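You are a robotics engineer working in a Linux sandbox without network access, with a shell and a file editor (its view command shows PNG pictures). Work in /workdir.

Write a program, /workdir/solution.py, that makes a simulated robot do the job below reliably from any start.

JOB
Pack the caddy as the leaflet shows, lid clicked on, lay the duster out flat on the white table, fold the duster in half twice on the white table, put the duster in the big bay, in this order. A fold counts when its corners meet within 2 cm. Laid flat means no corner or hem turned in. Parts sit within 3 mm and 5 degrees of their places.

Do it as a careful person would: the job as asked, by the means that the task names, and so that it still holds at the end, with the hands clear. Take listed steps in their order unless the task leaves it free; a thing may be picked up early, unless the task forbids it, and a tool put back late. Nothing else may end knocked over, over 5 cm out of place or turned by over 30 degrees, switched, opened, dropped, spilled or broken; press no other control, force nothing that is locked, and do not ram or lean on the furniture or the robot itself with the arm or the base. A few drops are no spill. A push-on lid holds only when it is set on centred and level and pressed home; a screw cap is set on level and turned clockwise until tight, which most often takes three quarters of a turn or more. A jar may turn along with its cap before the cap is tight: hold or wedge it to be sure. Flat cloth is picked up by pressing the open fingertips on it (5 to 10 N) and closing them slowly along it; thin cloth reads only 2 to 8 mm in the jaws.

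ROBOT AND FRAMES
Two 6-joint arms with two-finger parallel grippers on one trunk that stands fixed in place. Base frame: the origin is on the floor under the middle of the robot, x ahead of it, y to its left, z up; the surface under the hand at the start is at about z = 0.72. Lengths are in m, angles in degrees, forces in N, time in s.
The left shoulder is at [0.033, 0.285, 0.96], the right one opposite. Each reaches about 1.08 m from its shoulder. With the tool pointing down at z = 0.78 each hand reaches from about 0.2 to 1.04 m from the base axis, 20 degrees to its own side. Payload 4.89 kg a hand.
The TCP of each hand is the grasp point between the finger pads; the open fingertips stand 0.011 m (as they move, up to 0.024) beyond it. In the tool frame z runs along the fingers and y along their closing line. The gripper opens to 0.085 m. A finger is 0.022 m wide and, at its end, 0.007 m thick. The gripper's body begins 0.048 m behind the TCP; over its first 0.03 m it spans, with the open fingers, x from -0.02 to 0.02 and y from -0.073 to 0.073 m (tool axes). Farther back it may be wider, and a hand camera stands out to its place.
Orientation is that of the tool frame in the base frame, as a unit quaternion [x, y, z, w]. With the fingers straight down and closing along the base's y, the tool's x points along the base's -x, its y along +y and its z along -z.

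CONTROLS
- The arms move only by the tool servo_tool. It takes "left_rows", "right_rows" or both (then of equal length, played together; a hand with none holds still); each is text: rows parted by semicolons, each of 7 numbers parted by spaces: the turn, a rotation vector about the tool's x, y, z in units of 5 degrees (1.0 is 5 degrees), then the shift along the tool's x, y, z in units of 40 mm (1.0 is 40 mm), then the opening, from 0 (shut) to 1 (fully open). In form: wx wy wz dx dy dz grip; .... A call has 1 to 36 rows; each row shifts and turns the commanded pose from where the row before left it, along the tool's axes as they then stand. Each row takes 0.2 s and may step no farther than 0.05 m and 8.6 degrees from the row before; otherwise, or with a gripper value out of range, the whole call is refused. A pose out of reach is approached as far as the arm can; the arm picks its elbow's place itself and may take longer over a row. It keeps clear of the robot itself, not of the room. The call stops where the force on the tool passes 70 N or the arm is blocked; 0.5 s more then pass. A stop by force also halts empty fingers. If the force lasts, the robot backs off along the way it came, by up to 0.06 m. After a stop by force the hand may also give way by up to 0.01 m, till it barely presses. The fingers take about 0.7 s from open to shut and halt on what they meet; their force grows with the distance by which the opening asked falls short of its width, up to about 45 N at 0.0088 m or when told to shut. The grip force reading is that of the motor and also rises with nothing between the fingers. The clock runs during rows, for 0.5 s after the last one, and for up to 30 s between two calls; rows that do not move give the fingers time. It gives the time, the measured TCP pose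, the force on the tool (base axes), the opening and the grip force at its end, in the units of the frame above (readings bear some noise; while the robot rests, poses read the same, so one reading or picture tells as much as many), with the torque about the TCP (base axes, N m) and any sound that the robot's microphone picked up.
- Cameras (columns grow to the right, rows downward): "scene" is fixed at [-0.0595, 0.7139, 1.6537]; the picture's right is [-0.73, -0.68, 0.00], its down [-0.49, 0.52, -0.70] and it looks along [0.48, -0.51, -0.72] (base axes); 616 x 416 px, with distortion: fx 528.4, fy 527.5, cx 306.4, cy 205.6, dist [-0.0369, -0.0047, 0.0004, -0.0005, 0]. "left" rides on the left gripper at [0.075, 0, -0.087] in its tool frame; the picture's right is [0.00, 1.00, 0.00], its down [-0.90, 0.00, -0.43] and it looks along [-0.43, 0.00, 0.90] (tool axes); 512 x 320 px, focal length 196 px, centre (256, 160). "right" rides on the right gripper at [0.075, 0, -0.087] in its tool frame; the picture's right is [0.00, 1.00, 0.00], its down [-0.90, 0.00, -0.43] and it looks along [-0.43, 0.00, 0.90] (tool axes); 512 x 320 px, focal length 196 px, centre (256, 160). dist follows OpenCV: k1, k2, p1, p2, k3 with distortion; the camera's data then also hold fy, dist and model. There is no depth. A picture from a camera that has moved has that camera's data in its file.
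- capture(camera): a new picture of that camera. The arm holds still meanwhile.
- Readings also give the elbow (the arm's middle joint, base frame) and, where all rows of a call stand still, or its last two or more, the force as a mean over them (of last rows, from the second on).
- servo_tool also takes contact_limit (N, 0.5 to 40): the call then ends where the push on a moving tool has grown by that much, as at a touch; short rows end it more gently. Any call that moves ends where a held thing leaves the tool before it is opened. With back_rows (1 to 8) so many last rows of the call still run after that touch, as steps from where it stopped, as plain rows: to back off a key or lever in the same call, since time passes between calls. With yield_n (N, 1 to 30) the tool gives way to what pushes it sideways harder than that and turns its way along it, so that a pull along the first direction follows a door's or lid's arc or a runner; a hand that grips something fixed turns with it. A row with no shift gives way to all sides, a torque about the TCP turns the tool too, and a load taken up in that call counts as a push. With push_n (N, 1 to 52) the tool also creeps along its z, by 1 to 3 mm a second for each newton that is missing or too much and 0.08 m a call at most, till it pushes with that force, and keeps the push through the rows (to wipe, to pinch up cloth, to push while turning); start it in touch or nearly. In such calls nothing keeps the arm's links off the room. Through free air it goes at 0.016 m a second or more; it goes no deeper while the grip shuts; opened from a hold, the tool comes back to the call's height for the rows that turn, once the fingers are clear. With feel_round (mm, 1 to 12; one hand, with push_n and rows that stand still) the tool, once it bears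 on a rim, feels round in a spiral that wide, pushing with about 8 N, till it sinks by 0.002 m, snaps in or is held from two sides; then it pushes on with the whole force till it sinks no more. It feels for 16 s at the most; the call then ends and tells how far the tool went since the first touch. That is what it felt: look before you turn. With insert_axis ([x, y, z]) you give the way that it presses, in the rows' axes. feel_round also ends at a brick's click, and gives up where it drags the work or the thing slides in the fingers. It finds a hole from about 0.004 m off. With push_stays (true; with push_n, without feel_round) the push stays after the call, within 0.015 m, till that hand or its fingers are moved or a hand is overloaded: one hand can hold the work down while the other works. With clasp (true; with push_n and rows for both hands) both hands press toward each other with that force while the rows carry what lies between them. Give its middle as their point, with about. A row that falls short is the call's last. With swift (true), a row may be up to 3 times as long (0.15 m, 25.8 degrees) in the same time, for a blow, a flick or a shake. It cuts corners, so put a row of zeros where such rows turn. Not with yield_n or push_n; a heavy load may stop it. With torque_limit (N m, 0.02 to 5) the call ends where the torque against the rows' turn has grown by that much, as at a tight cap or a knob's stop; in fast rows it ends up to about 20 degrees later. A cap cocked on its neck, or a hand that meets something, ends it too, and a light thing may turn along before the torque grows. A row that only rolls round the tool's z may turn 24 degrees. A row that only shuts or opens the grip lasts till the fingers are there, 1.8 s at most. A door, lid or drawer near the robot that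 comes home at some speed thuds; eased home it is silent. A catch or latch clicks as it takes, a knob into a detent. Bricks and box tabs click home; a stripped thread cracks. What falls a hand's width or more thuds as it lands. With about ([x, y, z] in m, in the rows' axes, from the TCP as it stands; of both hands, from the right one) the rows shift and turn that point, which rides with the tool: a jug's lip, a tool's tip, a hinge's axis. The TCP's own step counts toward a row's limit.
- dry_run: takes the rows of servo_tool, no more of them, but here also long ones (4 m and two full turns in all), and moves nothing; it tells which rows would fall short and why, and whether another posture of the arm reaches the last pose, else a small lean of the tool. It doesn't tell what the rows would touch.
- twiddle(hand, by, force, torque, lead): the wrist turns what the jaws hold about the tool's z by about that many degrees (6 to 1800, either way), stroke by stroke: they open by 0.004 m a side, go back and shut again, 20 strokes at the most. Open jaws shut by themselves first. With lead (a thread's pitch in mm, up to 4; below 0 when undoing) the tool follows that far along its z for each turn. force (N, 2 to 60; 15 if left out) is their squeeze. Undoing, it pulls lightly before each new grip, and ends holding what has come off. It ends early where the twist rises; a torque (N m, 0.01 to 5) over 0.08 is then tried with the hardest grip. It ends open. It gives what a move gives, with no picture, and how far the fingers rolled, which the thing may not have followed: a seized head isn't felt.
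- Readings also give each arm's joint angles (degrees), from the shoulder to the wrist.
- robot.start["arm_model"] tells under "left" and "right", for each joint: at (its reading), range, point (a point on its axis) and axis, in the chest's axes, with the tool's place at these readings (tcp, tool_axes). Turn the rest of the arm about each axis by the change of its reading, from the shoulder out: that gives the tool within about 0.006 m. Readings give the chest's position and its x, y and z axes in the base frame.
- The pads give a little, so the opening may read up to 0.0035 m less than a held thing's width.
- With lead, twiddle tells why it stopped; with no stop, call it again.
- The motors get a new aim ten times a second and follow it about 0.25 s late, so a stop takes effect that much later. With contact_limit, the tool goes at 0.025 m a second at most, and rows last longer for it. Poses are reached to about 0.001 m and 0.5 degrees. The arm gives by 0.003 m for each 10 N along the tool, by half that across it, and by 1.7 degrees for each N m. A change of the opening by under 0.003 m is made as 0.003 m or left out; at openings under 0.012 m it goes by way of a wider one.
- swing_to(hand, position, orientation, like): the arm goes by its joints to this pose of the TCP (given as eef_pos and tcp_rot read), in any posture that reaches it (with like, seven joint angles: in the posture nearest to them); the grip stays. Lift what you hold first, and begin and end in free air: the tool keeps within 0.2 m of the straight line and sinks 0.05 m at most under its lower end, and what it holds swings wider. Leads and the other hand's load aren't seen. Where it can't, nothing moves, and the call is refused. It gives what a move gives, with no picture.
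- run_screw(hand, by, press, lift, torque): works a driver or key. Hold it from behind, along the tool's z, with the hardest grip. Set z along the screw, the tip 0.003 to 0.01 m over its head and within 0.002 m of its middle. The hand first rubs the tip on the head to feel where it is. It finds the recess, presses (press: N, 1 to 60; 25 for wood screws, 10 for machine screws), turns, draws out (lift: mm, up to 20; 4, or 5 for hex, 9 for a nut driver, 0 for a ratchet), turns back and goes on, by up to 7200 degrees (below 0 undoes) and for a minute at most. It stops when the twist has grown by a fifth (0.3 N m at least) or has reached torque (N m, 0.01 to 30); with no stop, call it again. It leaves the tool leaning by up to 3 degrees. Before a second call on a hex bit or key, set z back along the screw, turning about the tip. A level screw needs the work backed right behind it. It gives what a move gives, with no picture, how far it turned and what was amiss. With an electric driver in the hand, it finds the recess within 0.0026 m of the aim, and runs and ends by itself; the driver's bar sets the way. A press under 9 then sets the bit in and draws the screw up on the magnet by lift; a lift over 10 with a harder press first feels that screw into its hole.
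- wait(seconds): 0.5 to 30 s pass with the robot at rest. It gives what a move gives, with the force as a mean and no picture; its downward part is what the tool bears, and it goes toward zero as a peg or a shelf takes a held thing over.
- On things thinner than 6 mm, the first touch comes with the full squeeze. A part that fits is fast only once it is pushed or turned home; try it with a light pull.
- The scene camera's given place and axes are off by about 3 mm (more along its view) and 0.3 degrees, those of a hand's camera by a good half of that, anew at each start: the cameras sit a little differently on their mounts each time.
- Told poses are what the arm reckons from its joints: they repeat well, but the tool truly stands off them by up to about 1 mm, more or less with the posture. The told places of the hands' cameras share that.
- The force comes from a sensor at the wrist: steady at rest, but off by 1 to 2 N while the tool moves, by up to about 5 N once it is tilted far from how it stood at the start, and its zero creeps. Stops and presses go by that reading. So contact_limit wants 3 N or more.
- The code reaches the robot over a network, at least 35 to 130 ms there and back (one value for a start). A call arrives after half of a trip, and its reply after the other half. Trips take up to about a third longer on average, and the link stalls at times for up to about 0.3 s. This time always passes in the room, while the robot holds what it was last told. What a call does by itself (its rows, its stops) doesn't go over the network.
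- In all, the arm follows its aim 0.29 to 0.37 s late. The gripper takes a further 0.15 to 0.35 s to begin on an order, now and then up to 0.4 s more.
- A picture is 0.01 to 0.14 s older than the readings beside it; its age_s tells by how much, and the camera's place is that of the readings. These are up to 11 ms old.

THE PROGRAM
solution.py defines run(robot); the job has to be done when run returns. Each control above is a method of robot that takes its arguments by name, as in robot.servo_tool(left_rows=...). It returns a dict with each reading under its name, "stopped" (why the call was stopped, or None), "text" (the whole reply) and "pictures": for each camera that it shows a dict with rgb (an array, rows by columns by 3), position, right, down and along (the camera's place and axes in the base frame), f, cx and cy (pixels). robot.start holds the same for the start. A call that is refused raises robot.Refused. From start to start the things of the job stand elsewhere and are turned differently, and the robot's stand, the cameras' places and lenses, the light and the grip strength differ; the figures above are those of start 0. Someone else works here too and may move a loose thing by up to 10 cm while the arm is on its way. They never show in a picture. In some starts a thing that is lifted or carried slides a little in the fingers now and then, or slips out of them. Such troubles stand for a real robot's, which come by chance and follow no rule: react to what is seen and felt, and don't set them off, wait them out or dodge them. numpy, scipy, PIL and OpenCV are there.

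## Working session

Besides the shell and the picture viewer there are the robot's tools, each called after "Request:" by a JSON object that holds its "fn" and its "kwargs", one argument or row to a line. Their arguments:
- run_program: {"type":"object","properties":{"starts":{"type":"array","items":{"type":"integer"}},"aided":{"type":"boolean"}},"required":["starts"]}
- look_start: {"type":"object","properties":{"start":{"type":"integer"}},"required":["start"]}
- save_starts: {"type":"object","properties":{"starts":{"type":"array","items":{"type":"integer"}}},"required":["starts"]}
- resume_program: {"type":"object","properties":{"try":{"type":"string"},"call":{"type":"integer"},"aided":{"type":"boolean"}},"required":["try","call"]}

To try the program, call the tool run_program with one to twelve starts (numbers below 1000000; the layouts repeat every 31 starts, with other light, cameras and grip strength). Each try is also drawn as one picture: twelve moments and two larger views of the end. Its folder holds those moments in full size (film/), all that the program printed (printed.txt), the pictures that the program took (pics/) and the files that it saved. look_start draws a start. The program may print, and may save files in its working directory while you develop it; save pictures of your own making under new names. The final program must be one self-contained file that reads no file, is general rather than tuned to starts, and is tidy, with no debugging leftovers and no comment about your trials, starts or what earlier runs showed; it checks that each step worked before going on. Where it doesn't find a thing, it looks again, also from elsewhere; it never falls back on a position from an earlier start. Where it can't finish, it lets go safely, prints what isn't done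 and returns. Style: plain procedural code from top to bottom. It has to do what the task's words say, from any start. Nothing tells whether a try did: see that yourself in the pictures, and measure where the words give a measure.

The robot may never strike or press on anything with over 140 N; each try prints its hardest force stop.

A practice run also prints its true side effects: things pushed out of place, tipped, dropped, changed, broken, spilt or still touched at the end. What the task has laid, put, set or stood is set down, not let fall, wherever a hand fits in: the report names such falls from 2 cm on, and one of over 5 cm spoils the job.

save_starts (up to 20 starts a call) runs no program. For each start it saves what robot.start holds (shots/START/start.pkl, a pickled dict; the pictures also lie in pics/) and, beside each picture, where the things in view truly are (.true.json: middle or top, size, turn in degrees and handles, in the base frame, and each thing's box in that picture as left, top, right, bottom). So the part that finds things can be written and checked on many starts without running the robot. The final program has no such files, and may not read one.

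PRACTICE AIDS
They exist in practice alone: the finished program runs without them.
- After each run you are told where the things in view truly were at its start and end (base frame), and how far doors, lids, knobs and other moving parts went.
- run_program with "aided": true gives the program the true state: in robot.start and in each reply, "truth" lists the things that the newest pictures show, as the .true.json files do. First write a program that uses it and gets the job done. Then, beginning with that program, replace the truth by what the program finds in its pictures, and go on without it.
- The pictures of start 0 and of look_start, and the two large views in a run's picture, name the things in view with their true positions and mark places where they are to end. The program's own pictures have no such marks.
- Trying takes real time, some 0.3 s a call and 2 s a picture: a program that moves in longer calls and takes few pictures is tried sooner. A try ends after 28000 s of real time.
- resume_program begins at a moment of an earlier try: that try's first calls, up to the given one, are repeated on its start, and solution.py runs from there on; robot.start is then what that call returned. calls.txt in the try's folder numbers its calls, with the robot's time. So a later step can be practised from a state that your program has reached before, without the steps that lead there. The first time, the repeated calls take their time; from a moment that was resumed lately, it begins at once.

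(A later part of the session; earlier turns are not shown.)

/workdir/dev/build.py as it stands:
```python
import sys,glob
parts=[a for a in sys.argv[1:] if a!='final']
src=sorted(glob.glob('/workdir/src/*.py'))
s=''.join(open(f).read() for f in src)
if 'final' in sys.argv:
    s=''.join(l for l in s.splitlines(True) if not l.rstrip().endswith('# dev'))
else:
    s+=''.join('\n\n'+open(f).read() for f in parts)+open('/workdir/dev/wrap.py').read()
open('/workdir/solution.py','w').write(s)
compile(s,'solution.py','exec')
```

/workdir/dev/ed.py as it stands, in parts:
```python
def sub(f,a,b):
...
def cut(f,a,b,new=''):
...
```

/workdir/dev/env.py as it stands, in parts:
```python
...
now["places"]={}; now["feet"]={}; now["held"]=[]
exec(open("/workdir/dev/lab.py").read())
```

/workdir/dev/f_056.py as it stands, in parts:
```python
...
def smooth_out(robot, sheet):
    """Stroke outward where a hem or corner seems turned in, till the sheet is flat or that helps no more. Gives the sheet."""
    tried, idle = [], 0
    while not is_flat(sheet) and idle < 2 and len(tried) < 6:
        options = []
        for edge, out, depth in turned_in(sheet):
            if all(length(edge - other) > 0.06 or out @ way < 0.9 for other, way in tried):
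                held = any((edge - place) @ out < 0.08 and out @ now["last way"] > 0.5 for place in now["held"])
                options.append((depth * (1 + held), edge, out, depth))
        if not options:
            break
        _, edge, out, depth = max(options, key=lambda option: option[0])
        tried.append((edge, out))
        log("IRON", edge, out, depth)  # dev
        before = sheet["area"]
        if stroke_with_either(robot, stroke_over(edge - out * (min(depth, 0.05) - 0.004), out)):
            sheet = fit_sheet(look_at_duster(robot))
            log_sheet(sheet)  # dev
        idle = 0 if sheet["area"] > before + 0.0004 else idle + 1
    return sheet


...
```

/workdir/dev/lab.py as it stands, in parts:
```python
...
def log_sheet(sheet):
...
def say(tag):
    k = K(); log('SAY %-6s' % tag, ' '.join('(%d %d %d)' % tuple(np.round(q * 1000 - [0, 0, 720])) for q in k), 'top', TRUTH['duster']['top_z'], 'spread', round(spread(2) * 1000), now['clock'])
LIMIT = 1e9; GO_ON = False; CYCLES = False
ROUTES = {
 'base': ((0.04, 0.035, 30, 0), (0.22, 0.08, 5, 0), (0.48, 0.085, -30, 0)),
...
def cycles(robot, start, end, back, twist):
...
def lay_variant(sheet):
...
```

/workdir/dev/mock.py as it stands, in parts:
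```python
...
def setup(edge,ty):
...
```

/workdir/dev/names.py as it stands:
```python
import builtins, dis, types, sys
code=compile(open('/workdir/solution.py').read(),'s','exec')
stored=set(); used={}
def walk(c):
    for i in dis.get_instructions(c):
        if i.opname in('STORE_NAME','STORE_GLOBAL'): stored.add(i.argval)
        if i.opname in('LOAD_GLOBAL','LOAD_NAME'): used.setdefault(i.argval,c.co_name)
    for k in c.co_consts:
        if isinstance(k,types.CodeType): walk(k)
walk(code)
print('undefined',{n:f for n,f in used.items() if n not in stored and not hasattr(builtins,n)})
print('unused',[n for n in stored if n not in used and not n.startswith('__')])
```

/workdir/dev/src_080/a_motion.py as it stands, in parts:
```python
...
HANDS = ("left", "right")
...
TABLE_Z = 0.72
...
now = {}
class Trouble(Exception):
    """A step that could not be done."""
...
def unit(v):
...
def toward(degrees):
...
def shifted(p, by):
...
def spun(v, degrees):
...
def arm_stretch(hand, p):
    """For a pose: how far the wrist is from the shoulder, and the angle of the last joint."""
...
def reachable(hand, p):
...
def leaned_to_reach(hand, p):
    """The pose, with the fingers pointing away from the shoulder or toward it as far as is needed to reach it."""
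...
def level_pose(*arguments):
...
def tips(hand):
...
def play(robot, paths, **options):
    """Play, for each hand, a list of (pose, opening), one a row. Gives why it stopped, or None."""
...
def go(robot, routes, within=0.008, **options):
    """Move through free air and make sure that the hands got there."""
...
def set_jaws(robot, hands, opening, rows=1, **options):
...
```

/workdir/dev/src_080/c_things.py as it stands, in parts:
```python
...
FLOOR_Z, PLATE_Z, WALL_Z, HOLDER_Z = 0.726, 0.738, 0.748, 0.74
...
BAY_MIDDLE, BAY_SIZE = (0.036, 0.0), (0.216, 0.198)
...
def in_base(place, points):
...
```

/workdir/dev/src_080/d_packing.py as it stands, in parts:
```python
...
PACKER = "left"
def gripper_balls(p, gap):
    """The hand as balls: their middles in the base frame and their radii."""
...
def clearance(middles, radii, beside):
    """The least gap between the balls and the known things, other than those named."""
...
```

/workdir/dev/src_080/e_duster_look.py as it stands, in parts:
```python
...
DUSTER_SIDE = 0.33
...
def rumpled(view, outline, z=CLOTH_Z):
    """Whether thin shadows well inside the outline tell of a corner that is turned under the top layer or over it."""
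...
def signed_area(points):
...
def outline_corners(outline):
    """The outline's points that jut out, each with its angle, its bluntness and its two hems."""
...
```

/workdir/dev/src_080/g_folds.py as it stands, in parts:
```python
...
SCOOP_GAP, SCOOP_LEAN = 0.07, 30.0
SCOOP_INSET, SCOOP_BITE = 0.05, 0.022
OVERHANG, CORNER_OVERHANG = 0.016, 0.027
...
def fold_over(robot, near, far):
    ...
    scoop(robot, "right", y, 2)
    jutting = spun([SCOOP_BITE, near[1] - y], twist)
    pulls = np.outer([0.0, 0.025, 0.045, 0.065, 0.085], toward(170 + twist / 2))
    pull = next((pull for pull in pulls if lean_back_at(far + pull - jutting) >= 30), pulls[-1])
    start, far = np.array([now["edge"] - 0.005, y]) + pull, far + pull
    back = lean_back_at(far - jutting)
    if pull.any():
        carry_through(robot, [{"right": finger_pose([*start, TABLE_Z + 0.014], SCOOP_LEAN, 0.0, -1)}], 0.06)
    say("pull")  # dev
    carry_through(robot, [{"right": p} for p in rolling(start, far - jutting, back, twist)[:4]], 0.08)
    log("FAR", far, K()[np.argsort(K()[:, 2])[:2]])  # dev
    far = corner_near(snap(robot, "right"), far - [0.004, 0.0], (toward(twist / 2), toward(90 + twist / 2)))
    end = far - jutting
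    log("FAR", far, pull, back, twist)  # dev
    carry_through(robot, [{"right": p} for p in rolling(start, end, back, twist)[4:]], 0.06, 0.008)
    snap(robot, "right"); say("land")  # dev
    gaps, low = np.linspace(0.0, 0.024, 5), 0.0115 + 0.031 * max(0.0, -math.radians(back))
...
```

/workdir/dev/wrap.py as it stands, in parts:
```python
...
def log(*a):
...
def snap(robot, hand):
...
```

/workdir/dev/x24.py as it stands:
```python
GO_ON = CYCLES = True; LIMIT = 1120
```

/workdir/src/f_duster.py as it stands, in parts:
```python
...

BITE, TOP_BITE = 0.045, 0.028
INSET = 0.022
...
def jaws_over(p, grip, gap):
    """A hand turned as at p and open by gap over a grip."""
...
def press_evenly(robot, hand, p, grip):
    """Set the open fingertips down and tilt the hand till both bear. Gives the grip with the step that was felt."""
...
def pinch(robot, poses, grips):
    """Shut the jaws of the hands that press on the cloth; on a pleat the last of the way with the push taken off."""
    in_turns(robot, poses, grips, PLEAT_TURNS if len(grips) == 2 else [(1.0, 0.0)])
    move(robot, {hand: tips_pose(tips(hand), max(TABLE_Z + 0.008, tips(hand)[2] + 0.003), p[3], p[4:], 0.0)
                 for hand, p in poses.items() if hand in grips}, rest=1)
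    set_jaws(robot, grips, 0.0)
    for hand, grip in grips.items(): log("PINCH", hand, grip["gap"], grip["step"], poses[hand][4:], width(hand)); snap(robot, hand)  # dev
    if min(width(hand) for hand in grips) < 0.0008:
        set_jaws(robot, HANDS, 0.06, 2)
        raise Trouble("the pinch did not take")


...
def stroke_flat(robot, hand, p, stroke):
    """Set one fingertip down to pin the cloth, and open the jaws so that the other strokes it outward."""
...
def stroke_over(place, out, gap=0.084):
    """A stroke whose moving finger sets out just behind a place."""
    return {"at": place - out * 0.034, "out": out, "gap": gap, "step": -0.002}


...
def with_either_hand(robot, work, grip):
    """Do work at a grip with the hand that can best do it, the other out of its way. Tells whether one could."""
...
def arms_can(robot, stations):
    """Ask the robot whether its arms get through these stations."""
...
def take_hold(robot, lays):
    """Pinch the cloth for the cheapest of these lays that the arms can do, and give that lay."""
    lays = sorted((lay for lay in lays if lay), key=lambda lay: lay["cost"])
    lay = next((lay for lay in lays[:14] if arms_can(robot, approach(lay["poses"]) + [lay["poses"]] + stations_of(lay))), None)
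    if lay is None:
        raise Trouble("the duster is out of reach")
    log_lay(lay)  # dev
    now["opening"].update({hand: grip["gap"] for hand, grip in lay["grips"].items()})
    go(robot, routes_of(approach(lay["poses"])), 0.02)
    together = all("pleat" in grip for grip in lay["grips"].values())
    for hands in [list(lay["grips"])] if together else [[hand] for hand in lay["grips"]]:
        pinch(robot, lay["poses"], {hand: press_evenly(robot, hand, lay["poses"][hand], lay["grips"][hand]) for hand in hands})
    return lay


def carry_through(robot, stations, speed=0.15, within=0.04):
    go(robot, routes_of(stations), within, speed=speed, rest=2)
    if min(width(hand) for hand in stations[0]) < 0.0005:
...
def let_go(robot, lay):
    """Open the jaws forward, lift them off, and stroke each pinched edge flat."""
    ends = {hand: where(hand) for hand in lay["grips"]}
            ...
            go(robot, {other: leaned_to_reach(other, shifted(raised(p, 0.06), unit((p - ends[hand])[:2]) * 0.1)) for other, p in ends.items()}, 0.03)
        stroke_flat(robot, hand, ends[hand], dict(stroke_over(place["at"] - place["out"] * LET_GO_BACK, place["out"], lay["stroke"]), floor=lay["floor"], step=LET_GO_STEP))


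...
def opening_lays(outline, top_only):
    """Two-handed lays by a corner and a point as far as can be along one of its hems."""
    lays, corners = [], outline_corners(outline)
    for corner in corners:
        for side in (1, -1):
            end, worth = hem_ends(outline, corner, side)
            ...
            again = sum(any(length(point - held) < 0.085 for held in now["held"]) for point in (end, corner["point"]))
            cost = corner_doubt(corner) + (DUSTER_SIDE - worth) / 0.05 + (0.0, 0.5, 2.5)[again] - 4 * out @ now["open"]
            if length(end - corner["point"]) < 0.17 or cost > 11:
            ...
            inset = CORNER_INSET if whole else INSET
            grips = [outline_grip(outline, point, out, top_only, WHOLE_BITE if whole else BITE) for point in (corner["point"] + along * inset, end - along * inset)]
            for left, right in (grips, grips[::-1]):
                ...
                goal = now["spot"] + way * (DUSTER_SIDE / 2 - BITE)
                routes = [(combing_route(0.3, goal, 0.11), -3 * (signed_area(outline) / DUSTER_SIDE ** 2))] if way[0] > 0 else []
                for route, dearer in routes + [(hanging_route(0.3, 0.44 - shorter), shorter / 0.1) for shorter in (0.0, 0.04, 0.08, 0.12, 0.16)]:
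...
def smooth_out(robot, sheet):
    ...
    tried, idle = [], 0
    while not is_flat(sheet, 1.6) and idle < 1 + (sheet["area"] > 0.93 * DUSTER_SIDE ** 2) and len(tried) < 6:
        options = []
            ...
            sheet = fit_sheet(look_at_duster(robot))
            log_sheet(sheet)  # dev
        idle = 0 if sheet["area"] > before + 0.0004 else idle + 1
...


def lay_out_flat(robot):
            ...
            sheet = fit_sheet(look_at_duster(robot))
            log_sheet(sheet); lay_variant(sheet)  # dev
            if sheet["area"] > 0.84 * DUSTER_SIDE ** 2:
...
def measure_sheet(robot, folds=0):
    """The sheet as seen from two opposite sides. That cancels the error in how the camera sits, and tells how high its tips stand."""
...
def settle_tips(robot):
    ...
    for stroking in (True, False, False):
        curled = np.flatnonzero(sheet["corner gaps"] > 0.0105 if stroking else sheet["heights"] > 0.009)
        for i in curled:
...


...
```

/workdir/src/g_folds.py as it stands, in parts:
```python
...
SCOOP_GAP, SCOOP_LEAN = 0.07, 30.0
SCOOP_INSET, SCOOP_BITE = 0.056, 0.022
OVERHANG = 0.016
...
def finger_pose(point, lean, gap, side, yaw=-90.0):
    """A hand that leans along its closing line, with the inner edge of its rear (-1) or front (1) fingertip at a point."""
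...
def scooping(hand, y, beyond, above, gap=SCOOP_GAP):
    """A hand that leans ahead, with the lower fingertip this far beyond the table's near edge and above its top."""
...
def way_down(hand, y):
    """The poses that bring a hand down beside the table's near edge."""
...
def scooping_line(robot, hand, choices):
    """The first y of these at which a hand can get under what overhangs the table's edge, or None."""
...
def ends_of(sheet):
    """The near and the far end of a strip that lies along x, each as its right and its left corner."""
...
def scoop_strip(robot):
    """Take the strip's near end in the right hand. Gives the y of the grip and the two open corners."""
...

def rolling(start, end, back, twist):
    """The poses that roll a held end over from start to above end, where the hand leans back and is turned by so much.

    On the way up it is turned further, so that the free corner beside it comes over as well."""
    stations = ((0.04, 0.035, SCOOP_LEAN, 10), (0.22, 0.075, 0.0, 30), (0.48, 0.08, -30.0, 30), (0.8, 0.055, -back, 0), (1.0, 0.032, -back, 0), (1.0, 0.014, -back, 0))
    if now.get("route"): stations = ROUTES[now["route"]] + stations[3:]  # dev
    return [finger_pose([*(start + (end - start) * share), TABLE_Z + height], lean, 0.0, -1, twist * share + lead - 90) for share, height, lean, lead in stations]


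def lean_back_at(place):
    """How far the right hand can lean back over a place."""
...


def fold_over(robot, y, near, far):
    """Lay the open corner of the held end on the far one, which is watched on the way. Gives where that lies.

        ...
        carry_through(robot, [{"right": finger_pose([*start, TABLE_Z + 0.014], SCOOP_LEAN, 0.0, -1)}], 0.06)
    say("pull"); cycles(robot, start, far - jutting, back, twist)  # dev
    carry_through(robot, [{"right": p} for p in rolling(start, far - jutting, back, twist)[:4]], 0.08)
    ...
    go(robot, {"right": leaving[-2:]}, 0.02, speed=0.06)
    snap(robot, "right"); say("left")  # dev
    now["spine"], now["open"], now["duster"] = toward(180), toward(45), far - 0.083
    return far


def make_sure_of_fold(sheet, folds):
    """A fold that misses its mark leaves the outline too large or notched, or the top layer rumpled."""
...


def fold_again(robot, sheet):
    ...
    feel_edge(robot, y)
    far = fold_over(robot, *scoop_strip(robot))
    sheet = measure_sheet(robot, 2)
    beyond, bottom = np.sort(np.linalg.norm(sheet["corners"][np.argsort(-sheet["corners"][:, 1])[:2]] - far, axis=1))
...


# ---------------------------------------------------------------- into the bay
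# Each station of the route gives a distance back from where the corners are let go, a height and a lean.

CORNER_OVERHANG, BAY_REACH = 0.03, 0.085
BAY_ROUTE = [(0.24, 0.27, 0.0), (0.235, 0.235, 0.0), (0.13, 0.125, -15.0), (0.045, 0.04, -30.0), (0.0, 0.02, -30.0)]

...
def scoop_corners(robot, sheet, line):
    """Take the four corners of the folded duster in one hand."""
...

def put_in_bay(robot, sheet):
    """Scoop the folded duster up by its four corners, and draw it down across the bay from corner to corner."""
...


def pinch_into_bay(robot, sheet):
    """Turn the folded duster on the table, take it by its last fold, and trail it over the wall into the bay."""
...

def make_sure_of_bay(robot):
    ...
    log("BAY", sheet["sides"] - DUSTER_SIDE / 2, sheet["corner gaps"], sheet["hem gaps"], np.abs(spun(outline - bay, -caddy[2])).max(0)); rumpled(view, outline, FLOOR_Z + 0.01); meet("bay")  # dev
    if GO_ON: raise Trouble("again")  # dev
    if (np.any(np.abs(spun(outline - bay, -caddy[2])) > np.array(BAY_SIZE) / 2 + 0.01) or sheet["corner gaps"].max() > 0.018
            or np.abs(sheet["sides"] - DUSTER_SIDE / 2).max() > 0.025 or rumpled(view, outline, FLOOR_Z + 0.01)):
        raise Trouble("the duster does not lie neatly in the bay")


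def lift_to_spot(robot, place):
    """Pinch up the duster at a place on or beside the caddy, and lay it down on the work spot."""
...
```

```bash
cd /workdir; grep -E "^(SHEET|LAY|IRON|UNCURL|SQUARE|MEET|CHECK)" runs/081_start450/log.txt | cut -c1-200 | sed -n '8,40p'; echo; grep -h -E "^(UNCURL)" runs/081_*/log.txt runs/075_*/log.txt; echo;  for d in runs/081_*; do grep -B1 -A0 -E "^MEET flat" $d/log.txt | head -2 | cut -c1-200;  grep -E "^MEET fold" $d/log.txt | head -3| cut -c1-100; done
```

```text
LAY 54 [0.8487, 0.3235, 0.0, -2.3819] cost 0.2969 way [1.0, 0.0] spin 89.8139 [0.8548, -0.1484, 0.7544, 0.5716, 24.9988, 0.2494] [0.5648, -0.1493, 0.752, 0.5716, 0.0, 0.0]
SHEET 0.8417 [0.3197, 0.3105, 0.3177, 0.3296] [0.0082, 0.0483, 0.0004, 0.012] [0.0018, 0.0423, 0.0014, 0.0022] [0.4516, 0.3877] [1.0, 2.0, 22.0, 1.0]
IRON [0.8236, -0.3465] [0.9965, -0.084] 0.0558
SHEET 0.8718 [0.2904, 0.3157, 0.2958, 0.3311] [0.0081, 0.0015, 0.004, 0.0115] [0.0014, 0.0079, 0.0016, 0.0019] [0.437, 0.4206] [1.0, 26.0, 24.0, 1.0]
IRON [0.8521, -0.2196] [0.9954, -0.0955] 0.0426
SHEET 0.8746 [0.2913, 0.3173, 0.2945, 0.3316] [0.0082, 0.0021, 0.0055, 0.0111] [0.0014, 0.0032, 0.0017, 0.0017] [0.4356, 0.4198] [1.0, 26.0, 23.0, 1.0]
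LAY 67 [0.8232, 0.308, 0.0, -2.6238] cost -0.8104 way [1.0, 0.0] spin 4.8733 [0.6291, -0.0584, 0.752, 85.0968, 0.0, 0.0] [0.6034, -0.3595, 0.752, 85.0968, 0.0, 0.0]
SHEET 0.9924 [0.3316, 0.3264, 0.3304, 0.3291] [0.0078, 0.003, 0.0104, 0.0049] [0.0013, 0.002, 0.0013, 0.0023] [0.4391, 0.4682] [6.0, 1.0, 9.0, 12.0]
SHEET2 0.9862 [0.3306, 0.3261, 0.3297, 0.3275] [0.0079, 0.0035, 0.0102, 0.0053] h [-3.0, -7.0, -7.0, -2.0] true [1.0, 6.0, 12.0, 9.0] [[5.0, -1.0], [-0.0, 0.0], [-15.0, -8.0], [4.0, 2.0]]
LAY 78 [0.8833, 0.3185, 0.0, -2.9586] cost -1.3107 way [1.0, 0.0] spin -0.1658 [0.5879, -0.0614, 0.752, -89.8, 0.0, 0.0] [0.5888, -0.3645, 0.752, -89.8, 0.0, 0.0]
SHEET 0.9905 [0.3353, 0.321, 0.3299, 0.331] [0.0078, 0.0101, 0.0014, 0.0079] [0.0012, 0.0027, 0.0008, 0.0023] [0.4695, 0.4505] [1.0, 15.0, 8.0, 1.0]
SHEET2 0.9834 [0.3288, 0.3344, 0.3208, 0.329] [0.0077, 0.0077, 0.0101, 0.0022] h [-3.0, -6.0, -7.0, -7.0] true [1.0, 1.0, 15.0, 8.0] [[4.0, 4.0], [5.0, -2.0], [-11.0, 4.0], [3.0, 4.0]]
LAY 89 [0.889, 0.3152, 0.0, -2.9501] cost -0.9741 way [1.0, 0.0] spin 1.2787 [0.5876, -0.0632, 0.752, 88.5734, 0.0, 0.0] [0.5808, -0.3685, 0.752, 88.5734, 0.0, 0.0]
SHEET 0.9986 [0.3307, 0.3337, 0.3244, 0.3319] [0.0043, 0.0061, 0.0008, 0.0093] [0.0019, 0.001, 0.0011, 0.0025] [0.4726, 0.4477] [9.0, 2.0, 6.0, 17.0]
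SHEET2 0.994 [0.3287, 0.3331, 0.3244, 0.331] [0.0045, 0.0059, 0.001, 0.0097] h [-6.0, -2.0, -2.0, 1.0] true [6.0, 2.0, 9.0, 17.0] [[2.0, 4.0], [4.0, 1.0], [-1.0, -0.0], [-15.0, 3.0]]
SQUARE 0.0131
SHEET2 1.0085 [0.334, 0.3338, 0.3282, 0.3305] [0.0032, 0.0055, 0.0006, 0.0104] h [-3.0, -5.0, -3.0, 1.0] true [6.0, 1.0, 10.0, 17.0] [[0.0, 3.0], [3.0, 2.0], [1.0, 0.0], [-14.0, 1.0]]
MEET flat [316, 330, 332, 334, 454, 474] z[10, 1, 6, 17] 1.0 0.737
LAY 102 [0.08, 0.0, 0.0022] cost 0.2398 way [1.0, 0.0] spin -1.4249 [0.6813, -0.0734, 0.752, -88.5751, 0.0, 0.0] [0.6919, -0.3603, 0.752, -88.5751, 0.0, 0.0]
SHEET2 0.4931 [0.3344, 0.1627, 0.3288, 0.1614] [0.0052, 0.0051, 0.0009, 0.0007] h [-4.0, -7.0, -2.0, -7.0] true [1.0, 1.0, 2.0, 1.0] [[2.0, -1.0], [1.0, -2.0], [-158.0, -1.0], [-159.0, -1.0]]
CHECK 1 [-0.0021, -0.0008, 0.0003, 0.0059] [0.0052, 0.0051, 0.0009, 0.0007] [0.0017, 0.0011, 0.0021, 0.0012]
MEET fold1 [7, 8, 329, 333, 335, 339] z[1, 2, 8, 1] 0.5 0.729
SHEET2 0.4991 [0.33, 0.1624, 0.3361, 0.1638] [0.0012, 0.0005, 0.0038, 0.0054] h [-0.0, -4.0, 0.0, -7.0] true [2.0, 1.0, 8.0, 1.0] [[11.0, 161.0], [9.0, 160.0], [-2.0, 1.0], [-3.0, -0.0]]
SHEET2 0.4952 [0.3255, 0.1619, 0.3365, 0.1642] [0.0025, 0.0005, 0.0033, 0.0073] h [-12.0, -6.0, -1.0, -9.0] true [2.0, 1.0, 8.0, -9.0] [[-5.0, 162.0], [-1.0, 161.0], [-2.0, 1.0], [-1.0, 0.0]]
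SHEET2 0.4925 [0.1637, 0.3234, 0.162, 0.3363] [0.008, 0.0016, 0.0007, 0.0031] h [-13.0, -10.0, -5.0, 1.0] true [-10.0, 0.0, 1.0, 8.0] [[-1.0, -0.0], [-9.0, 161.0], [-1.0, 161.0], [-1.0, 1.0]]
SHEET2 0.2594 [0.1648, 0.1637, 0.1702, 0.1706] [0.0009, 0.0012, 0.003, 0.0024] h [5.0, -7.0, 5.0, 3.0] true [1.0, 11.0, 11.0, 8.0] [[164.0, 164.0], [2.0, 161.0], [-2.0, -2.0], [165.0, -4.0]]
CHECK 2 [0.0002, 0.0013, 0.0067, 0.0071] [0.0009, 0.0012, 0.003, 0.0024] [0.0016, 0.001, 0.0011, 0.0006]
MEET fold2 [3, 6, 6, 7, 11, 12] z[13, 11, 8, 1] 0.26 0.733
SHEET2 0.2539 [0.1668, 0.1677, 0.1638, 0.162] [0.004, 0.0036, 0.0023, 0.0026] h [-2.0, -11.0, 4.0, -4.0] true [6.0, -15.0, -15.0, -15.0] [[2.0, -1.0], [-112.0, 114.0], [-221.0, -13.0], [-97.0, -120.0]
MEET bay [5, 8, 9, 23, 27, 27] z[30, 30, 23, 6] 0.27 0.75
MEET trouble [5, 8, 9, 23, 27, 27] z[30, 30, 23, 6] 0.27 0.75

UNCURL 0 1 z 16 15 out 4 aside 1 aim 6 top 0.735
UNCURL 0 1 z 15 14 out 2 aside 1 aim 5 top 0.734
UNCURL 0 1 z 12 6 out 6 aside -2 aim 3 top 0.73
UNCURL 0 0 z 1 1 out 4 aside -3 aim 12 top 0.736
UNCURL 0 0 z 12 1 out 7 aside 4 aim 8 top 0.73
UNCURL 1 3 z 1 1 out 1 aside 0 aim -1 top 0.729
UNCURL 0 0 z 7 6 out 7 aside 1 aim 6 top 0.734
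UNCURL 0 1 z 17 9 out 6 aside -1 aim 11 top 0.731
UNCURL 0 1 z 9 9 out 2 aside -1 aim 7 top 0.731
UNCURL 0 1 z 16 4 out 7 aside 4 aim 5 top 0.731
UNCURL 0 1 z 12 4 out 6 aside 4 aim 6 top 0.733
UNCURL 0 1 z 24 19 out 1 aside 3 aim 13 top 0.739
UNCURL 1 1 z 13 20 out 8 aside 2 aim 15 top 0.74
UNCURL 0 3 z 13 9 out 7 aside 5 aim 11 top 0.736
UNCURL 0 1 z 10 1 out 3 aside -1 aim 3 top 0.736
UNCURL 1 3 z 16 1 out 16 aside 5 aim 3 top 0.731
UNCURL 0 3 z 21 1 out 10 aside -2 aim 10 top 0.728
UNCURL 1 3 z 1 3 out 3 aside 0 aim -8 top 0.737
UNCURL 0 1 z 1 1 out 15 aside 6 aim 7 top 0.733
UNCURL 1 1 z 22 16 out 14 aside 6 aim 8 top 0.737
UNCURL 0 2 z 12 1 out 6 aside -3 aim 4 top 0.736
UNCURL 0 1 z 16 12 out 8 aside 2 aim 7 top 0.732

SHEET2 0.9813 [0.3295, 0.3268, 0.326, 0.3253] [0.0046, 0.0042, 0.0009, 0.0048] h [2.0, -3.0, 4.0, -4.0] true [10.0, 6.0, 13.0, 1.0] [[3.0, -6.0], [2.0, 1.0], [-0.0, 2.0], [-3.0, -3.0]]
MEET flat [328, 329, 329, 329, 464, 466] z[1, 10, 6, 13] 0.98 0.733
MEET fold1 [2, 12, 327, 328, 332, 333] z[1, 11, 2, 1] 0.52 0.731
MEET fold2 [2, 5, 7, 12, 13, 14] z[2, 2, 13, 1] 0.27 0.753
SHEET2 1.0054 [0.333, 0.3277, 0.3296, 0.333] [0.0062, 0.0011, 0.001, 0.0044] h [-4.0, -1.0, -1.0, -9.0] true [1.0, 10.0, 7.0, 1.0] [[3.0, -0.0], [0.0, -0.0], [5.0, 1.0], [-0.0, 2.0]]
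MEET flat [329, 330, 334, 335, 466, 473] z[1, 7, 10, 1] 1.0 0.73
MEET fold1 [7, 10, 326, 333, 333, 340] z[1, 1, 1, 1] 0.51 0.735
MEET fold2 [3, 4, 11, 12, 12, 13] z[1, 1, 11, 13] 0.26 0.752
SHEET2 0.9614 [0.3247, 0.3308, 0.3189, 0.322] [0.0038, 0.005, 0.0044, 0.0042] h [5.0, 12.0, 7.0, 13.0] true [1.0, 11.0, 7.0, 14.0] [[-3.0, 2.0], [5.0, -6.0], [-1.0, -3.0], [3.0, -5.0]]
MEET flat [317, 325, 328, 333, 457, 465] z[7, 14, 1, 11] 0.98 0.734
MEET fold1 [2, 13, 330, 332, 335, 337] z[1, 1, 2, 13] 0.51 0.733
MEET fold2 [2, 8, 8, 11, 11, 12] z[12, 1, 2, 2] 0.26 0.754
SHEET2 0.9931 [0.3289, 0.3343, 0.3286, 0.3239] [0.0043, 0.0066, 0.0007, 0.0024] h [-14.0, -12.0, -11.0, -7.0] true [1.0, 1.0, 1.0, 10.0] [[2.0, 3.0], [2.0, 3.0], [2.0, -0.0], [2.0, 4.0]]
MEET flat [324, 329, 333, 334, 466, 468] z[1, 10, 1, 1] 0.99 0.73
MEET fold1 [1, 12, 329, 329, 337, 337] z[1, 1, 2, 1] 0.5 0.732
MEET fold2 [2, 6, 19, 20, 20, 21] z[20, 1, 2, 21] 0.26 0.757
SHEET2 0.9759 [0.3262, 0.3234, 0.3255, 0.3298] [0.0089, 0.0022, 0.0017, 0.0057] h [4.0, -2.0, 3.0, -1.0] true [12.0, 1.0, 9.0, 5.0] [[8.0, 3.0], [-1.0, -6.0], [2.0, -1.0], [1.0, 1.0]]
MEET flat [317, 327, 328, 329, 452, 467] z[5, 12, 1, 9] 0.98 0.732
MEET fold1 [5, 14, 323, 326, 334, 337] z[5, 14, 7, 1] 0.51 0.734
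MEET fold2 [2, 4, 5, 5, 6, 7] z[1, 2, 5, 1] 0.27 0.752
SHEET2 0.9839 [0.326, 0.3306, 0.3269, 0.3263] [0.0076, 0.002, 0.0061, 0.0015] h [-11.0, -5.0, -7.0, -6.0] true [1.0, 6.0, 2.0, 9.0] [[5.0, 2.0], [1.0, -2.0], [5.0, 6.0], [3.0, 4.0]]
MEET flat [324, 325, 330, 335, 458, 471] z[6, 1, 9, 2] 0.98 0.734
MEET fold1 [12, 13, 321, 325, 334, 338] z[12, 1, 1, 1] 0.5 0.733
MEET fold2 [2, 7, 8, 11, 17, 18] z[1, 1, 1, 10] 0.26 0.749
SHEET2 1.0067 [0.3324, 0.3335, 0.3307, 0.3316] [0.0058, 0.0057, 0.0029, 0.0026] h [-8.0, -3.0, -5.0, 2.0] true [1.0, 3.0, 1.0, 9.0] [[5.0, 2.0], [4.0, 1.0], [2.0, -2.0], [5.0, -0.0]]
MEET flat [331, 332, 332, 334, 466, 473] z[1, 9, 1, 3] 0.99 0.731
MEET fold1 [6, 12, 327, 333, 336, 342] z[1, 1, 1, 4] 0.5 0.736
MEET fold2 [6, 7, 12, 12, 14, 17] z[1, 1, 4, 1] 0.25 0.753
SHEET2 1.0085 [0.334, 0.3338, 0.3282, 0.3305] [0.0032, 0.0055, 0.0006, 0.0104] h [-3.0, -5.0, -3.0, 1.0] true [6.0, 1.0, 10.0, 17.0] [[0.0, 3.0], [3.0, 2.0], [1.0, 0.0], [-14.0, 1.0]]
MEET flat [316, 330, 332, 334, 454, 474] z[10, 1, 6, 17] 1.0 0.737
MEET fold1 [7, 8, 329, 333, 335, 339] z[1, 2, 8, 1] 0.5 0.729
MEET fold2 [3, 6, 6, 7, 11, 12] z[13, 11, 8, 1] 0.26 0.733
SHEET2 0.9794 [0.3249, 0.3267, 0.3287, 0.3262] [0.0054, 0.0057, 0.0017, 0.0034] h [2.0, -0.0, 3.0, 4.0] true [1.0, 1.0, 8.0, 5.0] [[5.0, -5.0], [6.0, 2.0], [3.0, 2.0], [-2.0, 1.0]]
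MEET flat [326, 327, 332, 333, 465, 467] z[1, 1, 8, 5] 0.99 0.731
MEET fold1 [4, 9, 329, 331, 335, 337] z[7, 6, 1, 7] 0.52 0.733
MEET fold2 [4, 4, 6, 22, 25, 26] z[3, 4, 1, 2] 0.25 0.771
SHEET2 0.9896 [0.3289, 0.3294, 0.3265, 0.3291] [0.0047, 0.0054, 0.002, 0.0025] h [-9.0, -11.0, -6.0, -7.0] true [1.0, 1.0, 5.0, 5.0] [[1.0, 5.0], [-0.0, -2.0], [5.0, -4.0], [1.0, 1.0]]
MEET flat [329, 332, 335, 336, 470, 472] z[5, 5, 1, 1] 1.0 0.728
MEET fold1 [2, 2, 334, 335, 336, 337] z[1, 1, 1, 1] 0.51 0.732
MEET fold2 [2, 12, 12, 36, 41, 41] z[1, 29, 13, 1] 0.26 0.749
```

```bash
cd /workdir; cp -r src dev/src_081; cat dev/ed.py; cat > /tmp/e.py <<'E'
exec(open('dev/ed.py').read())
sub(F,'BITE, TOP_BITE = 0.045, 0.028','BITE, HEM_BITE, TOP_BITE = 0.045, 0.034, 0.028')
sub(F,'WHOLE_BITE if whole else BITE','HEM_BITE if whole else BITE')
sub(F,'''dict(stroke_over(place["at"] - place["out"] * LET_GO_BACK, place["out"], lay["stroke"]), floor=lay["floor"], step=LET_GO_STEP))''',
      '''dict(stroke_over(place["at"] - place["out"] * 0.009, place["out"], lay["stroke"]), floor=lay["floor"]))''')
sub(F,'"step": -0.002}','"step": -0.0015}')
sub(F,'log_sheet(sheet); lay_variant(sheet)  # dev','log_sheet(sheet)  # dev')
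sub(F,'''        set_jaws(robot, HANDS, 0.06, 2)
        raise Trouble("the pinch did not take")''','''        raise Trouble("the pinch did not take")''')
sub(F,'''    for hands in [list(lay["grips"])] if together else [[hand] for hand in lay["grips"]]:
        pinch(robot, lay["poses"], {hand: press_evenly(robot, hand, lay["poses"][hand], lay["grips"][hand]) for hand in hands})
    return lay''','''    try:
        for hands in [list(lay["grips"])] if together else [[hand] for hand in lay["grips"]]:
            pinch(robot, lay["poses"], {hand: press_evenly(robot, hand, lay["poses"][hand], lay["grips"][hand]) for hand in hands})
    except Trouble:
        set_jaws(robot, HANDS, 0.06, 2)
        raise
    return lay''')
sub(F,'''    """Two-handed lays by a corner and a point as far as can be along one of its hems."""
    lays, corners = [], outline_corners(outline)''','''    """Two-handed lays by a corner and a point as far as can be along one of its hems.

    The more open the duster lies, the more a hem of full length is worth: a short one has a turned-in end."""
    lays, corners, opened = [], outline_corners(outline), signed_area(outline) / DUSTER_SIDE ** 2''')
sub(F,'(DUSTER_SIDE - worth) / 0.05 + (0.0','(DUSTER_SIDE - worth) / (0.018 if opened > 0.8 else 0.05) + (0.0')
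sub(F,'-3 * (signed_area(outline) / DUSTER_SIDE ** 2))]','-3 * opened)]')
sub(F,'idle < 1 + (sheet["area"] > 0.93 * DUSTER_SIDE ** 2) and len(tried) < 6','idle < 2 and len(tried) < 6')
sub(F,'sheet["corner gaps"] > 0.0105 if stroking','sheet["corner gaps"] > 0.0095 if stroking')
sub(G,'SCOOP_INSET, SCOOP_BITE = 0.056, 0.022','SCOOP_INSET, SCOOP_BITE = 0.05, 0.022')
cut(G,'def rolling(','def lean_back_at','''def rolling(start, end, back, twist):
    """The poses that roll a held end over from start to above end, where the hand leans back and is turned by so much."""
    stations = ((0.04, 0.035, SCOOP_LEAN), (0.22, 0.08, 5.0), (0.48, 0.085, -30.0), (0.8, 0.055, -back), (1.0, 0.032, -back), (1.0, 0.014, -back))
    return [finger_pose([*(start + (end - start) * share), TABLE_Z + height], lean, 0.0, -1, twist * share - 90) for share, height, lean in stations]


''')
sub(G,'say("pull"); cycles(robot, start, far - jutting, back, twist)  # dev','say("pull")  # dev')
sub(G,'''    snap(robot, "right"); say("left")  # dev
''','''    snap(robot, "right"); say("left")  # dev
    with_either_hand(robot, stroke_flat, stroke_over(end, toward(twist), 0.058))
    say("smooth")  # dev
''')
sub(G,'''def make_sure_of_fold(sheet, folds):''','''def turn_down_ear(robot):
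    """The corner that no hand held may have stayed behind on top: stroke it over to its place. Gives the sheet."""
    sheet = measure_sheet(robot, 2)
    for further in (0.0, 0.02):
        if not rumpled(now["view"], sheet["outline"]):
            break
        (_, near_left), (far_right, far_left) = ends_of(sheet)
        tip = far_left + 0.42 * (far_right - far_left) + 0.4 * (near_left - far_left)
        out = unit(far_right - tip)
        for ahead in (-0.008, 0.034):
            with_either_hand(robot, stroke_flat, stroke_over(tip + out * (ahead + further), out))
        say("ear")  # dev
        sheet = measure_sheet(robot, 2)
    return sheet


def make_sure_of_fold(sheet, folds):''')
sub(G,'''    far = fold_over(robot, *scoop_strip(robot))
    sheet = measure_sheet(robot, 2)''','''    far = fold_over(robot, *scoop_strip(robot))
    sheet = turn_down_ear(robot)''')
sub(G,'''# Each station of the route gives a distance back from where the corners are let go, a height and a lean.
''','''# Each station of the route gives a distance back from where the corners are let go, a height and a lean.
# While the duster hangs, the lean bends its corners back the other way than the scoop did.
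''')
sub(G,'BAY_ROUTE = [(0.24, 0.27, 0.0), (0.235, 0.235, 0.0), (0.13, 0.125, -15.0), (0.045, 0.04, -30.0), (0.0, 0.02, -30.0)]',
      'BAY_ROUTE = [(0.24, 0.27, 0.0), (0.235, 0.235, -52.0), (0.13, 0.125, -45.0), (0.045, 0.044, -40.0), (0.0, 0.025, -40.0)]')
cut(G,'def put_in_bay','def pinch_into_bay','''def way_to_bay(robot, goal, yaw):
    """The poses that lift the held corners and bring them to a goal, leaning as far as the arm can. Gives the last lean too."""
    held = tips(PACKER)[:2]
    lifting = [finger_pose([held[0] + ahead, held[1], TABLE_Z + height], lean, 0.0, 1, 90.0)
               for ahead, height, lean in ((0.0, 0.04, -SCOOP_LEAN), (0.1, 0.27, 0.0))]
    for share in (1.0, 0.75, 0.5):
        landing = [finger_pose([*(goal - toward(yaw + 90) * back), TABLE_Z + height], lean * share, 0.0, 1, yaw) for back, height, lean in BAY_ROUTE]
        stations = [{PACKER: leaned_to_reach(PACKER, p)} for p in lifting + landing]
        if arms_can(robot, stations):
            break
    return stations, BAY_ROUTE[-1][2] * share


def put_in_bay(robot, sheet):
    """Scoop the folded duster up by its four corners, draw it down across the bay from corner to corner, and stroke the corners flat."""
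    caddy = now["places"]["caddy"]
    line = scooping_line(robot, PACKER, caddy[1] - np.array([0.35, 0.3, 0.4]))
    if line is None:
        return pinch_into_bay(robot, sheet)
    scoop_corners(robot, sheet, line)
    say("scoop")  # dev
    yaw, way = caddy[2] + 45, toward(caddy[2] + 135)
    goal = in_base(caddy, BAY_MIDDLE) + way * BAY_REACH
    stations, lean = way_to_bay(robot, goal, yaw)
    carry_through(robot, stations[:3], 0.1)
    say("hang"); snap(robot, PACKER); log("LEAN", lean)  # dev
    carry_through(robot, stations[3:], 0.08, 0.008)
    say("land"); snap(robot, PACKER)  # dev
    gaps = np.linspace(0.0, 0.028, 5)
    leaving = [finger_pose([*goal, TABLE_Z + BAY_ROUTE[-1][1]], lean, gap, 1, yaw) for gap in gaps]
    play(robot, {PACKER: list(zip(leaving, [*gaps[1:], gaps[-1]]))})
    go(robot, {PACKER: [leaving[-1] + [*way * ahead, up, 0, 0, 0] for ahead, up in ((0.022, 0.008), (0.045, 0.06))]}, 0.02, speed=0.06)
    snap(robot, PACKER); say("off")  # dev
    upright = level_pose(PACKER, goal, FLOOR_Z + 0.01, yaw, 0.0)
    if upright is not None:
        stroke_flat(robot, PACKER, upright, dict(stroke_over(goal + way * 0.002, way, 0.046), floor=FLOOR_Z + 0.002))
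    say("pat")  # dev


''')
sub(G,'''    if GO_ON: raise Trouble("again")  # dev
''','')
sub(G,'''        raise Trouble("the duster does not lie neatly in the bay")
''','''        raise Trouble("the duster does not lie neatly in the bay")
    log("DONE", now["clock"]); print("done", now["clock"])  # dev
    if AGAIN: raise Trouble("again")  # dev
''')
s=open('dev/lab.py').read()
s=s[:s.index('ROUTES = {')].replace('CYCLES = False','AGAIN = False')
open('dev/lab.py','w').write(s)
E
python3 /tmp/e.py; python3 dev/build.py final; python3 dev/names.py; ls dev/*.py | tr '\n' ' '
```

```text
def sub(f,a,b):
    s=open(f).read(); assert s.count(a)==1,(f,a,s.count(a)); open(f,'w').write(s.replace(a,b))
def cut(f,a,b,new=''):
    s=open(f).read(); i=s.index(a); j=s.index(b,i) if b else len(s); open(f,'w').write(s[:i]+new+s[j:])
A='src/a_motion.py'; B='src/b_pictures.py'; C='src/c_things.py'; D='src/d_packing.py'; E='src/e_duster_look.py'; F='src/f_duster.py'
G='src/g_folds.py'; H='src/h_run.py'
undefined {}
unused ['run']
dev/be.py dev/build.py dev/ch.py dev/chain.py dev/e.py dev/ed.py dev/env.py dev/f_047.py dev/f_049.py dev/f_053.py dev/f_056.py dev/f_057.py dev/f_066.py dev/f_069.py dev/f_old.py dev/fe.py dev/g_069.py dev/g_072.py dev/geo.py dev/h1.py dev/h2.py dev/heaps.py dev/lab.py dev/lay.py dev/lib0.py dev/mock.py dev/mont.py dev/names.py dev/pk.py dev/plough.py dev/pt.py dev/t.py dev/t2.py dev/tab.py dev/tips.py dev/v2.py dev/vb.py dev/vc.py dev/vf.py dev/vg.py dev/vl.py dev/vo.py dev/vp.py dev/vq.py dev/vr.py dev/vs.py dev/vs2.py dev/vt.py dev/vx.py dev/vz.py dev/wrap.py dev/x1.py dev/x10.py dev/x11.py dev/x12.py dev/x13.py dev/x14.py dev/x15.py dev/x16.py dev/x2.py dev/x20.py dev/x21.py dev/x22.py dev/x23.py dev/x24.py dev/x3.py dev/x4.py dev/x5.py dev/x6.py dev/x7.py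 dev/x8.py dev/x9.py 
```

```bash
cd /workdir; grep -n -A22 "^def gripper_balls" src/*.py | cut -d- -f3- | cut -c1-200; grep -n -A26 "^def clearance" src/*.py | cut -d- -f3- | cut -c1-200; grep -n -E "^(BAY_|CADDY_|FLOOR_Z|PACKER)" src/*.py; grep -n -A10 "^PARTS" src/*.py | cut -c1-220
```

```text
src/d_packing.py:8:def gripper_balls(p, gap):
    """The hand as balls: their middles in the base frame and their radii."""
    half, tip = gap / 2, tip_length(gap)
    balls = [(x, side * (half + 0.004), z, 0.004) for x in (-0.007, 0.0, 0.007) for side in (-1, 1) for z in (tip - 0.004, tip - 0.018)]
    balls += [(0.0, side * y, z, radius) for side in (-1, 1) for y, z, radius in
              ((half + 0.011, tip - 0.036, 0.013), (half / 2 + 0.034, -0.04, 0.016), (0.053, -0.066, 0.02), (0.018, -0.066, 0.02))]
    balls += [(0.0, 0.0, -0.11, 0.042)] + [(0.08, y, -0.1, 0.02) for y in (-0.02, 0.02)]
    balls = np.array(balls)
    return p[:3] + balls[:, :3] @ axes(p).T, balls[:, 3]


def clearance(middles, radii, beside):
    """The least gap between the balls and the known things, other than those named."""
    things = []
    for name, place in now["places"].items():
        if name == "caddy":
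            things += [(place, CADDY_SIZE, PLATE_Z, False),
                       (np.append(in_base(place, BAY_MIDDLE), place[2]), (0.23, CADDY_SIZE[1]), WALL_Z, False)] * (name not in beside)
        elif name == "holder":
            things.append((place, HOLDER_SIZE, HOLDER_Z, False))
        elif name not in beside:
            part = PARTS[name]
            things.append((place, part["size"], now["feet"][name] + part["height"], part["round"]))
src/d_packing.py:19:def clearance(middles, radii, beside):
    """The least gap between the balls and the known things, other than those named."""
    things = []
    for name, place in now["places"].items():
        if name == "caddy":
            things += [(place, CADDY_SIZE, PLATE_Z, False),
                       (np.append(in_base(place, BAY_MIDDLE), place[2]), (0.23, CADDY_SIZE[1]), WALL_Z, False)] * (name not in beside)
        elif name == "holder":
            things.append((place, HOLDER_SIZE, HOLDER_Z, False))
        elif name not in beside:
            part = PARTS[name]
            things.append((place, part["size"], now["feet"][name] + part["height"], part["round"]))
    least = 1.0
    for place, size, top, rounded in things:
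        local = spun(middles[:, :2] - place[:2], -place[2])
        aside = np.linalg.norm(local, axis=1) - size[0] / 2 if rounded else np.linalg.norm(np.maximum(np.abs(local) - np.array(size) / 2, 0), axis=1)
        least = min(least, (np.hypot(np.maximum(aside, 0), np.maximum(middles[:, 2] - top, 0)) - radii).min())
    if now.get("heap") is not None:
        aside = np.linalg.norm(middles[:, None, :2] - now["heap"], axis=2).min(1)
        least = min(least, (np.hypot(aside, np.maximum(middles[:, 2] - 0.745, 0)) - radii).min() + 0.006)
    return least


def way_round(a, b):
    """The level stations from pose a to pose b that keep the hand away from the leaflet behind the caddy."""
    caddy = now["places"]["caddy"]
    local = [spun(p[:2] - caddy[:2], -caddy[2]) for p in (a, b)]
src/c_things.py:7:FLOOR_Z, PLATE_Z, WALL_Z, HOLDER_Z = 0.726, 0.738, 0.748, 0.74
src/c_things.py:8:CADDY_SIZE, HOLDER_SIZE = (0.302, 0.212), (0.09, 0.044)
src/c_things.py:9:BAY_MIDDLE, BAY_SIZE = (0.036, 0.0), (0.216, 0.198)
src/d_packing.py:5:PACKER = "left"
src/g_folds.py:235:BAY_ROUTE = [(0.24, 0.27, 0.0), (0.235, 0.235, -52.0), (0.13, 0.125, -45.0), (0.045, 0.044, -40.0), (0.0, 0.025, -40.0)]
src/c_things.py:11:PARTS = {
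src/c_things.py-12-    "tin": {"size": (0.052, 0.052), "height": 0.033, "round": True, "grip": 0.016, "seat": (-0.115, 0.070), "rest": FLOOR_Z},
src/c_things.py-13-    "lid": {"size": (0.054, 0.054), "height": 0.011, "round": True, "grip": 0.0025, "seat": (-0.115, 0.070), "rest": 0.753},
src/c_things.py-14-    "cork": {"size": (0.05, 0.035), "height": 0.03, "round": False, "grip": 0.016, "seat": (-0.115, 0.007), "rest": FLOOR_Z},
src/c_things.py-15-    "brush": {"size": (0.016, 0.016), "height": 0.084, "round": True, "grip": 0.022, "seat": (-0.115, -0.083), "rest": FLOOR_Z},
src/c_things.py-16-    "stick": {"size": (0.014, 0.014), "height": 0.06, "round": False, "grip": 0.027, "seat": (-0.115, -0.042), "rest": FLOOR_Z},
src/c_things.py-17-}
src/c_things.py-18-
src/c_things.py-19-# Mixes of red, green and blue that read higher on a thing than round it. WOOD mixes their logarithms, so shade does not count.
src/c_things.py-20-WARM, RED, DARK, BROWN, WOOD = (1.0, 0.0, -1.0), (1.0, -1.6, 0.6), (-0.4, -0.4, -0.2), (0.4, -0.2, -0.8), (0.6, 0.0, -0.6)
src/c_things.py-21-
```

```bash
cd /workdir/dev; cat > t2.py <<'E'
from mock import *
def clear(p,gap):
    M,R=gripper_balls(p,gap); c=now['places']['caddy']; bay=in_base(c,BAY_MIDDLE)
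    L=spun(M[:,:2]-bay,-c[2]); inside=np.maximum(0,(np.array(BAY_SIZE)/2-np.abs(L)).min(1))
    wall=(np.hypot(inside,np.maximum(M[:,2]-WALL_Z,0))-R).min()
    return round(wall*1000), round(clearance(M,R,['caddy'])*1000)
for edge,ty in ((0.31,0.0),(0.4,-0.05),(0.56,0.05),(0.56,-0.1)):
    r=setup(edge,ty); c=now['places']['caddy']; way=toward(135); goal=in_base(c,BAY_MIDDLE)+way*BAY_REACH
    now['places']['holder']=np.array([2,2,0.])
    out=[]
    for back,h,lean in BAY_ROUTE:
        p=finger_pose([*(goal-way*back),TABLE_Z+h],lean,0.0,1,45.0); out.append((clear(p,0.0),reachable('left',p),np.round(arm_stretch('left',p),2).tolist()))
    print(edge,out)
    p=finger_pose([*goal,TABLE_Z+BAY_ROUTE[-1][1]],-40,0.028,1,45.0)
    print([clear(p+[*way*a,u,0,0,0],0.028) for a,u in ((0,0),(0.011,0.004),(0.022,0.008),(0.033,0.034),(0.045,0.06))])
    p=finger_pose([*goal,TABLE_Z+0.02],-30,0.028,1,45.0)
    print('old',[clear(p+[*way*a,u,0,0,0],0.028) for a,u in ((0,0),(0.011,0.004),(0.022,0.008),(0.033,0.034),(0.045,0.06))])
    u=level_pose('left',goal,FLOOR_Z+0.01,45.0,0.0); s=dict(stroke_over(goal+way*0.002,way,0.046),floor=FLOOR_Z-0.004)
    print('pat',[clear(jaws_over(u,s,g),g) for g in (0.013,0.046)],u)
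E
python3 t2.py
```

```text
0.31 [((242, 304), np.True_, [0.61, 56.74]), ((202, 215), np.True_, [0.37, 55.22]), ((113, 114), np.True_, [0.27, 41.29]), ((31, 28), np.True_, [0.21, 27.0]), ((8, 15), np.True_, [0.17, 16.42])]
[(11, 17), (10, 18), (11, 21), (28, 32), (53, 46)]
old [(13, 21), (12, 21), (11, 23), (24, 31), (49, 42)]
pat [(38, 52), (17, 34)] [ 0.48089592  0.33010408  0.75998333 45.          0.          0.        ]
0.4 [((242, 304), np.True_, [0.7, 59.14]), ((202, 215), np.True_, [0.47, 60.63]), ((113, 114), np.True_, [0.38, 50.55]), ((31, 28), np.True_, [0.31, 40.81]), ((8, 15), np.True_, [0.28, 34.45])]
[(11, 17), (10, 18), (11, 21), (28, 32), (53, 46)]
old [(13, 21), (12, 21), (11, 23), (24, 31), (49, 42)]
pat [(38, 52), (17, 34)] [ 0.57089592  0.28010408  0.75998333 45.          0.          0.        ]
0.56 [((242, 304), False, [0.81, 50.1]), ((202, 215), np.True_, [0.61, 52.38]), ((113, 114), np.True_, [0.53, 42.14]), ((31, 28), np.True_, [0.48, 33.52]), ((8, 15), np.True_, [0.45, 28.61])]
[(11, 17), (10, 18), (11, 21), (28, 32), (53, 46)]
old [(13, 21), (12, 21), (11, 23), (24, 31), (49, 42)]
pat [(38, 52), (17, 34)] [ 0.73089592  0.38010408  0.75998333 45.          0.          0.        ]
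0.56 [((242, 304), False, [0.86, 59.73]), ((202, 215), np.True_, [0.64, 63.55]), ((113, 114), np.True_, [0.55, 55.99]), ((31, 28), np.True_, [0.49, 49.33]), ((8, 15), np.True_, [0.45, 45.73])]
[(11, 17), (10, 18), (11, 21), (28, 32), (53, 46)]
old [(13, 21), (12, 21), (11, 23), (24, 31), (49, 42)]
pat [(38, 52), (17, 34)] [ 0.73089592  0.23010408  0.75998333 45.          0.          0.        ]
```

```bash
cd /workdir; cat > /tmp/e.py <<'E'
exec(open('dev/ed.py').read())
sub(G,'''        if arms_can(robot, stations):
            break
    return stations, BAY_ROUTE''','''        if reachable(PACKER, shifted(landing[-1], toward(yaw + 90) * 0.05)) and arms_can(robot, stations):
            break
    return stations, BAY_ROUTE''')
E
python3 /tmp/e.py; cd dev; cat > t2.py <<'E'
from mock import *
def say(t): pass
for edge,ty in ((0.31,0.0),(0.4,-0.05),(0.56,0.05),(0.56,-0.1)):
    r=setup(edge,ty); c=now['places']['caddy']
    scoop_corners=lambda robot,sheet,line: go(robot,{PACKER:way_down(PACKER,line)+[scooping(PACKER,line,0.005,0.006,0.0)]},opening=0.0)
    snap=lambda *a: None
    put_in_bay(r,None); print(edge,r.t,r.bad[:3],len(r.bad))
    r=setup(edge,ty); y=now['spot'][1]+0.03
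    corner_near=lambda v,c,w: c
    go(r,{'right':way_down('right',y)+[scooping('right',y,0.005,0.006,0.0)]},opening=0.0)
    t=r.t; far=fold_over(r,y,np.array([edge-0.012,y+0.05]),np.array([edge+0.314,y+0.05])); print('  fold',r.t-t,far,r.bad[:2])
    cs=far+np.array([[0,0],[-0.165,0],[-0.165,-0.165],[0,-0.165]])
    measure_sheet=lambda *a:{'corners':cs,'outline':cs}; rumpled=lambda *a:True; now['view']=None
    t=r.t; turn_down_ear(r); print('  ear',r.t-t,r.bad[:2],tips('right'),tips('left'))
E
python3 t2.py; cd ..; echo "AGAIN = True; LIMIT = 1500" > dev/x25.py; python3 dev/build.py dev/lab.py dev/x25.py
```

```text
Traceback (most recent call last):
  File "/workdir/dev/t2.py", line 7, in <module>
    put_in_bay(r,None); print(edge,r.t,r.bad[:3],len(r.bad))
    ~~~~~~~~~~^^^^^^^^
  File "/workdir/src/g_folds.py", line 289, in put_in_bay
    scoop_corners(robot, sheet, line)
    ~~~~~~~~~~~~~^^^^^^^^^^^^^^^^^^^^
  File "/workdir/src/g_folds.py", line 258, in scoop_corners
    y = corner_over_edge(robot, sheet, line)
  File "/workdir/src/g_folds.py", line 241, in corner_over_edge
    i = np.argmax(sheet["corners"] @ now["open"])
                  ~~~~~^^^^^^^^^^^
TypeError: 'NoneType' object is not subscriptable
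```

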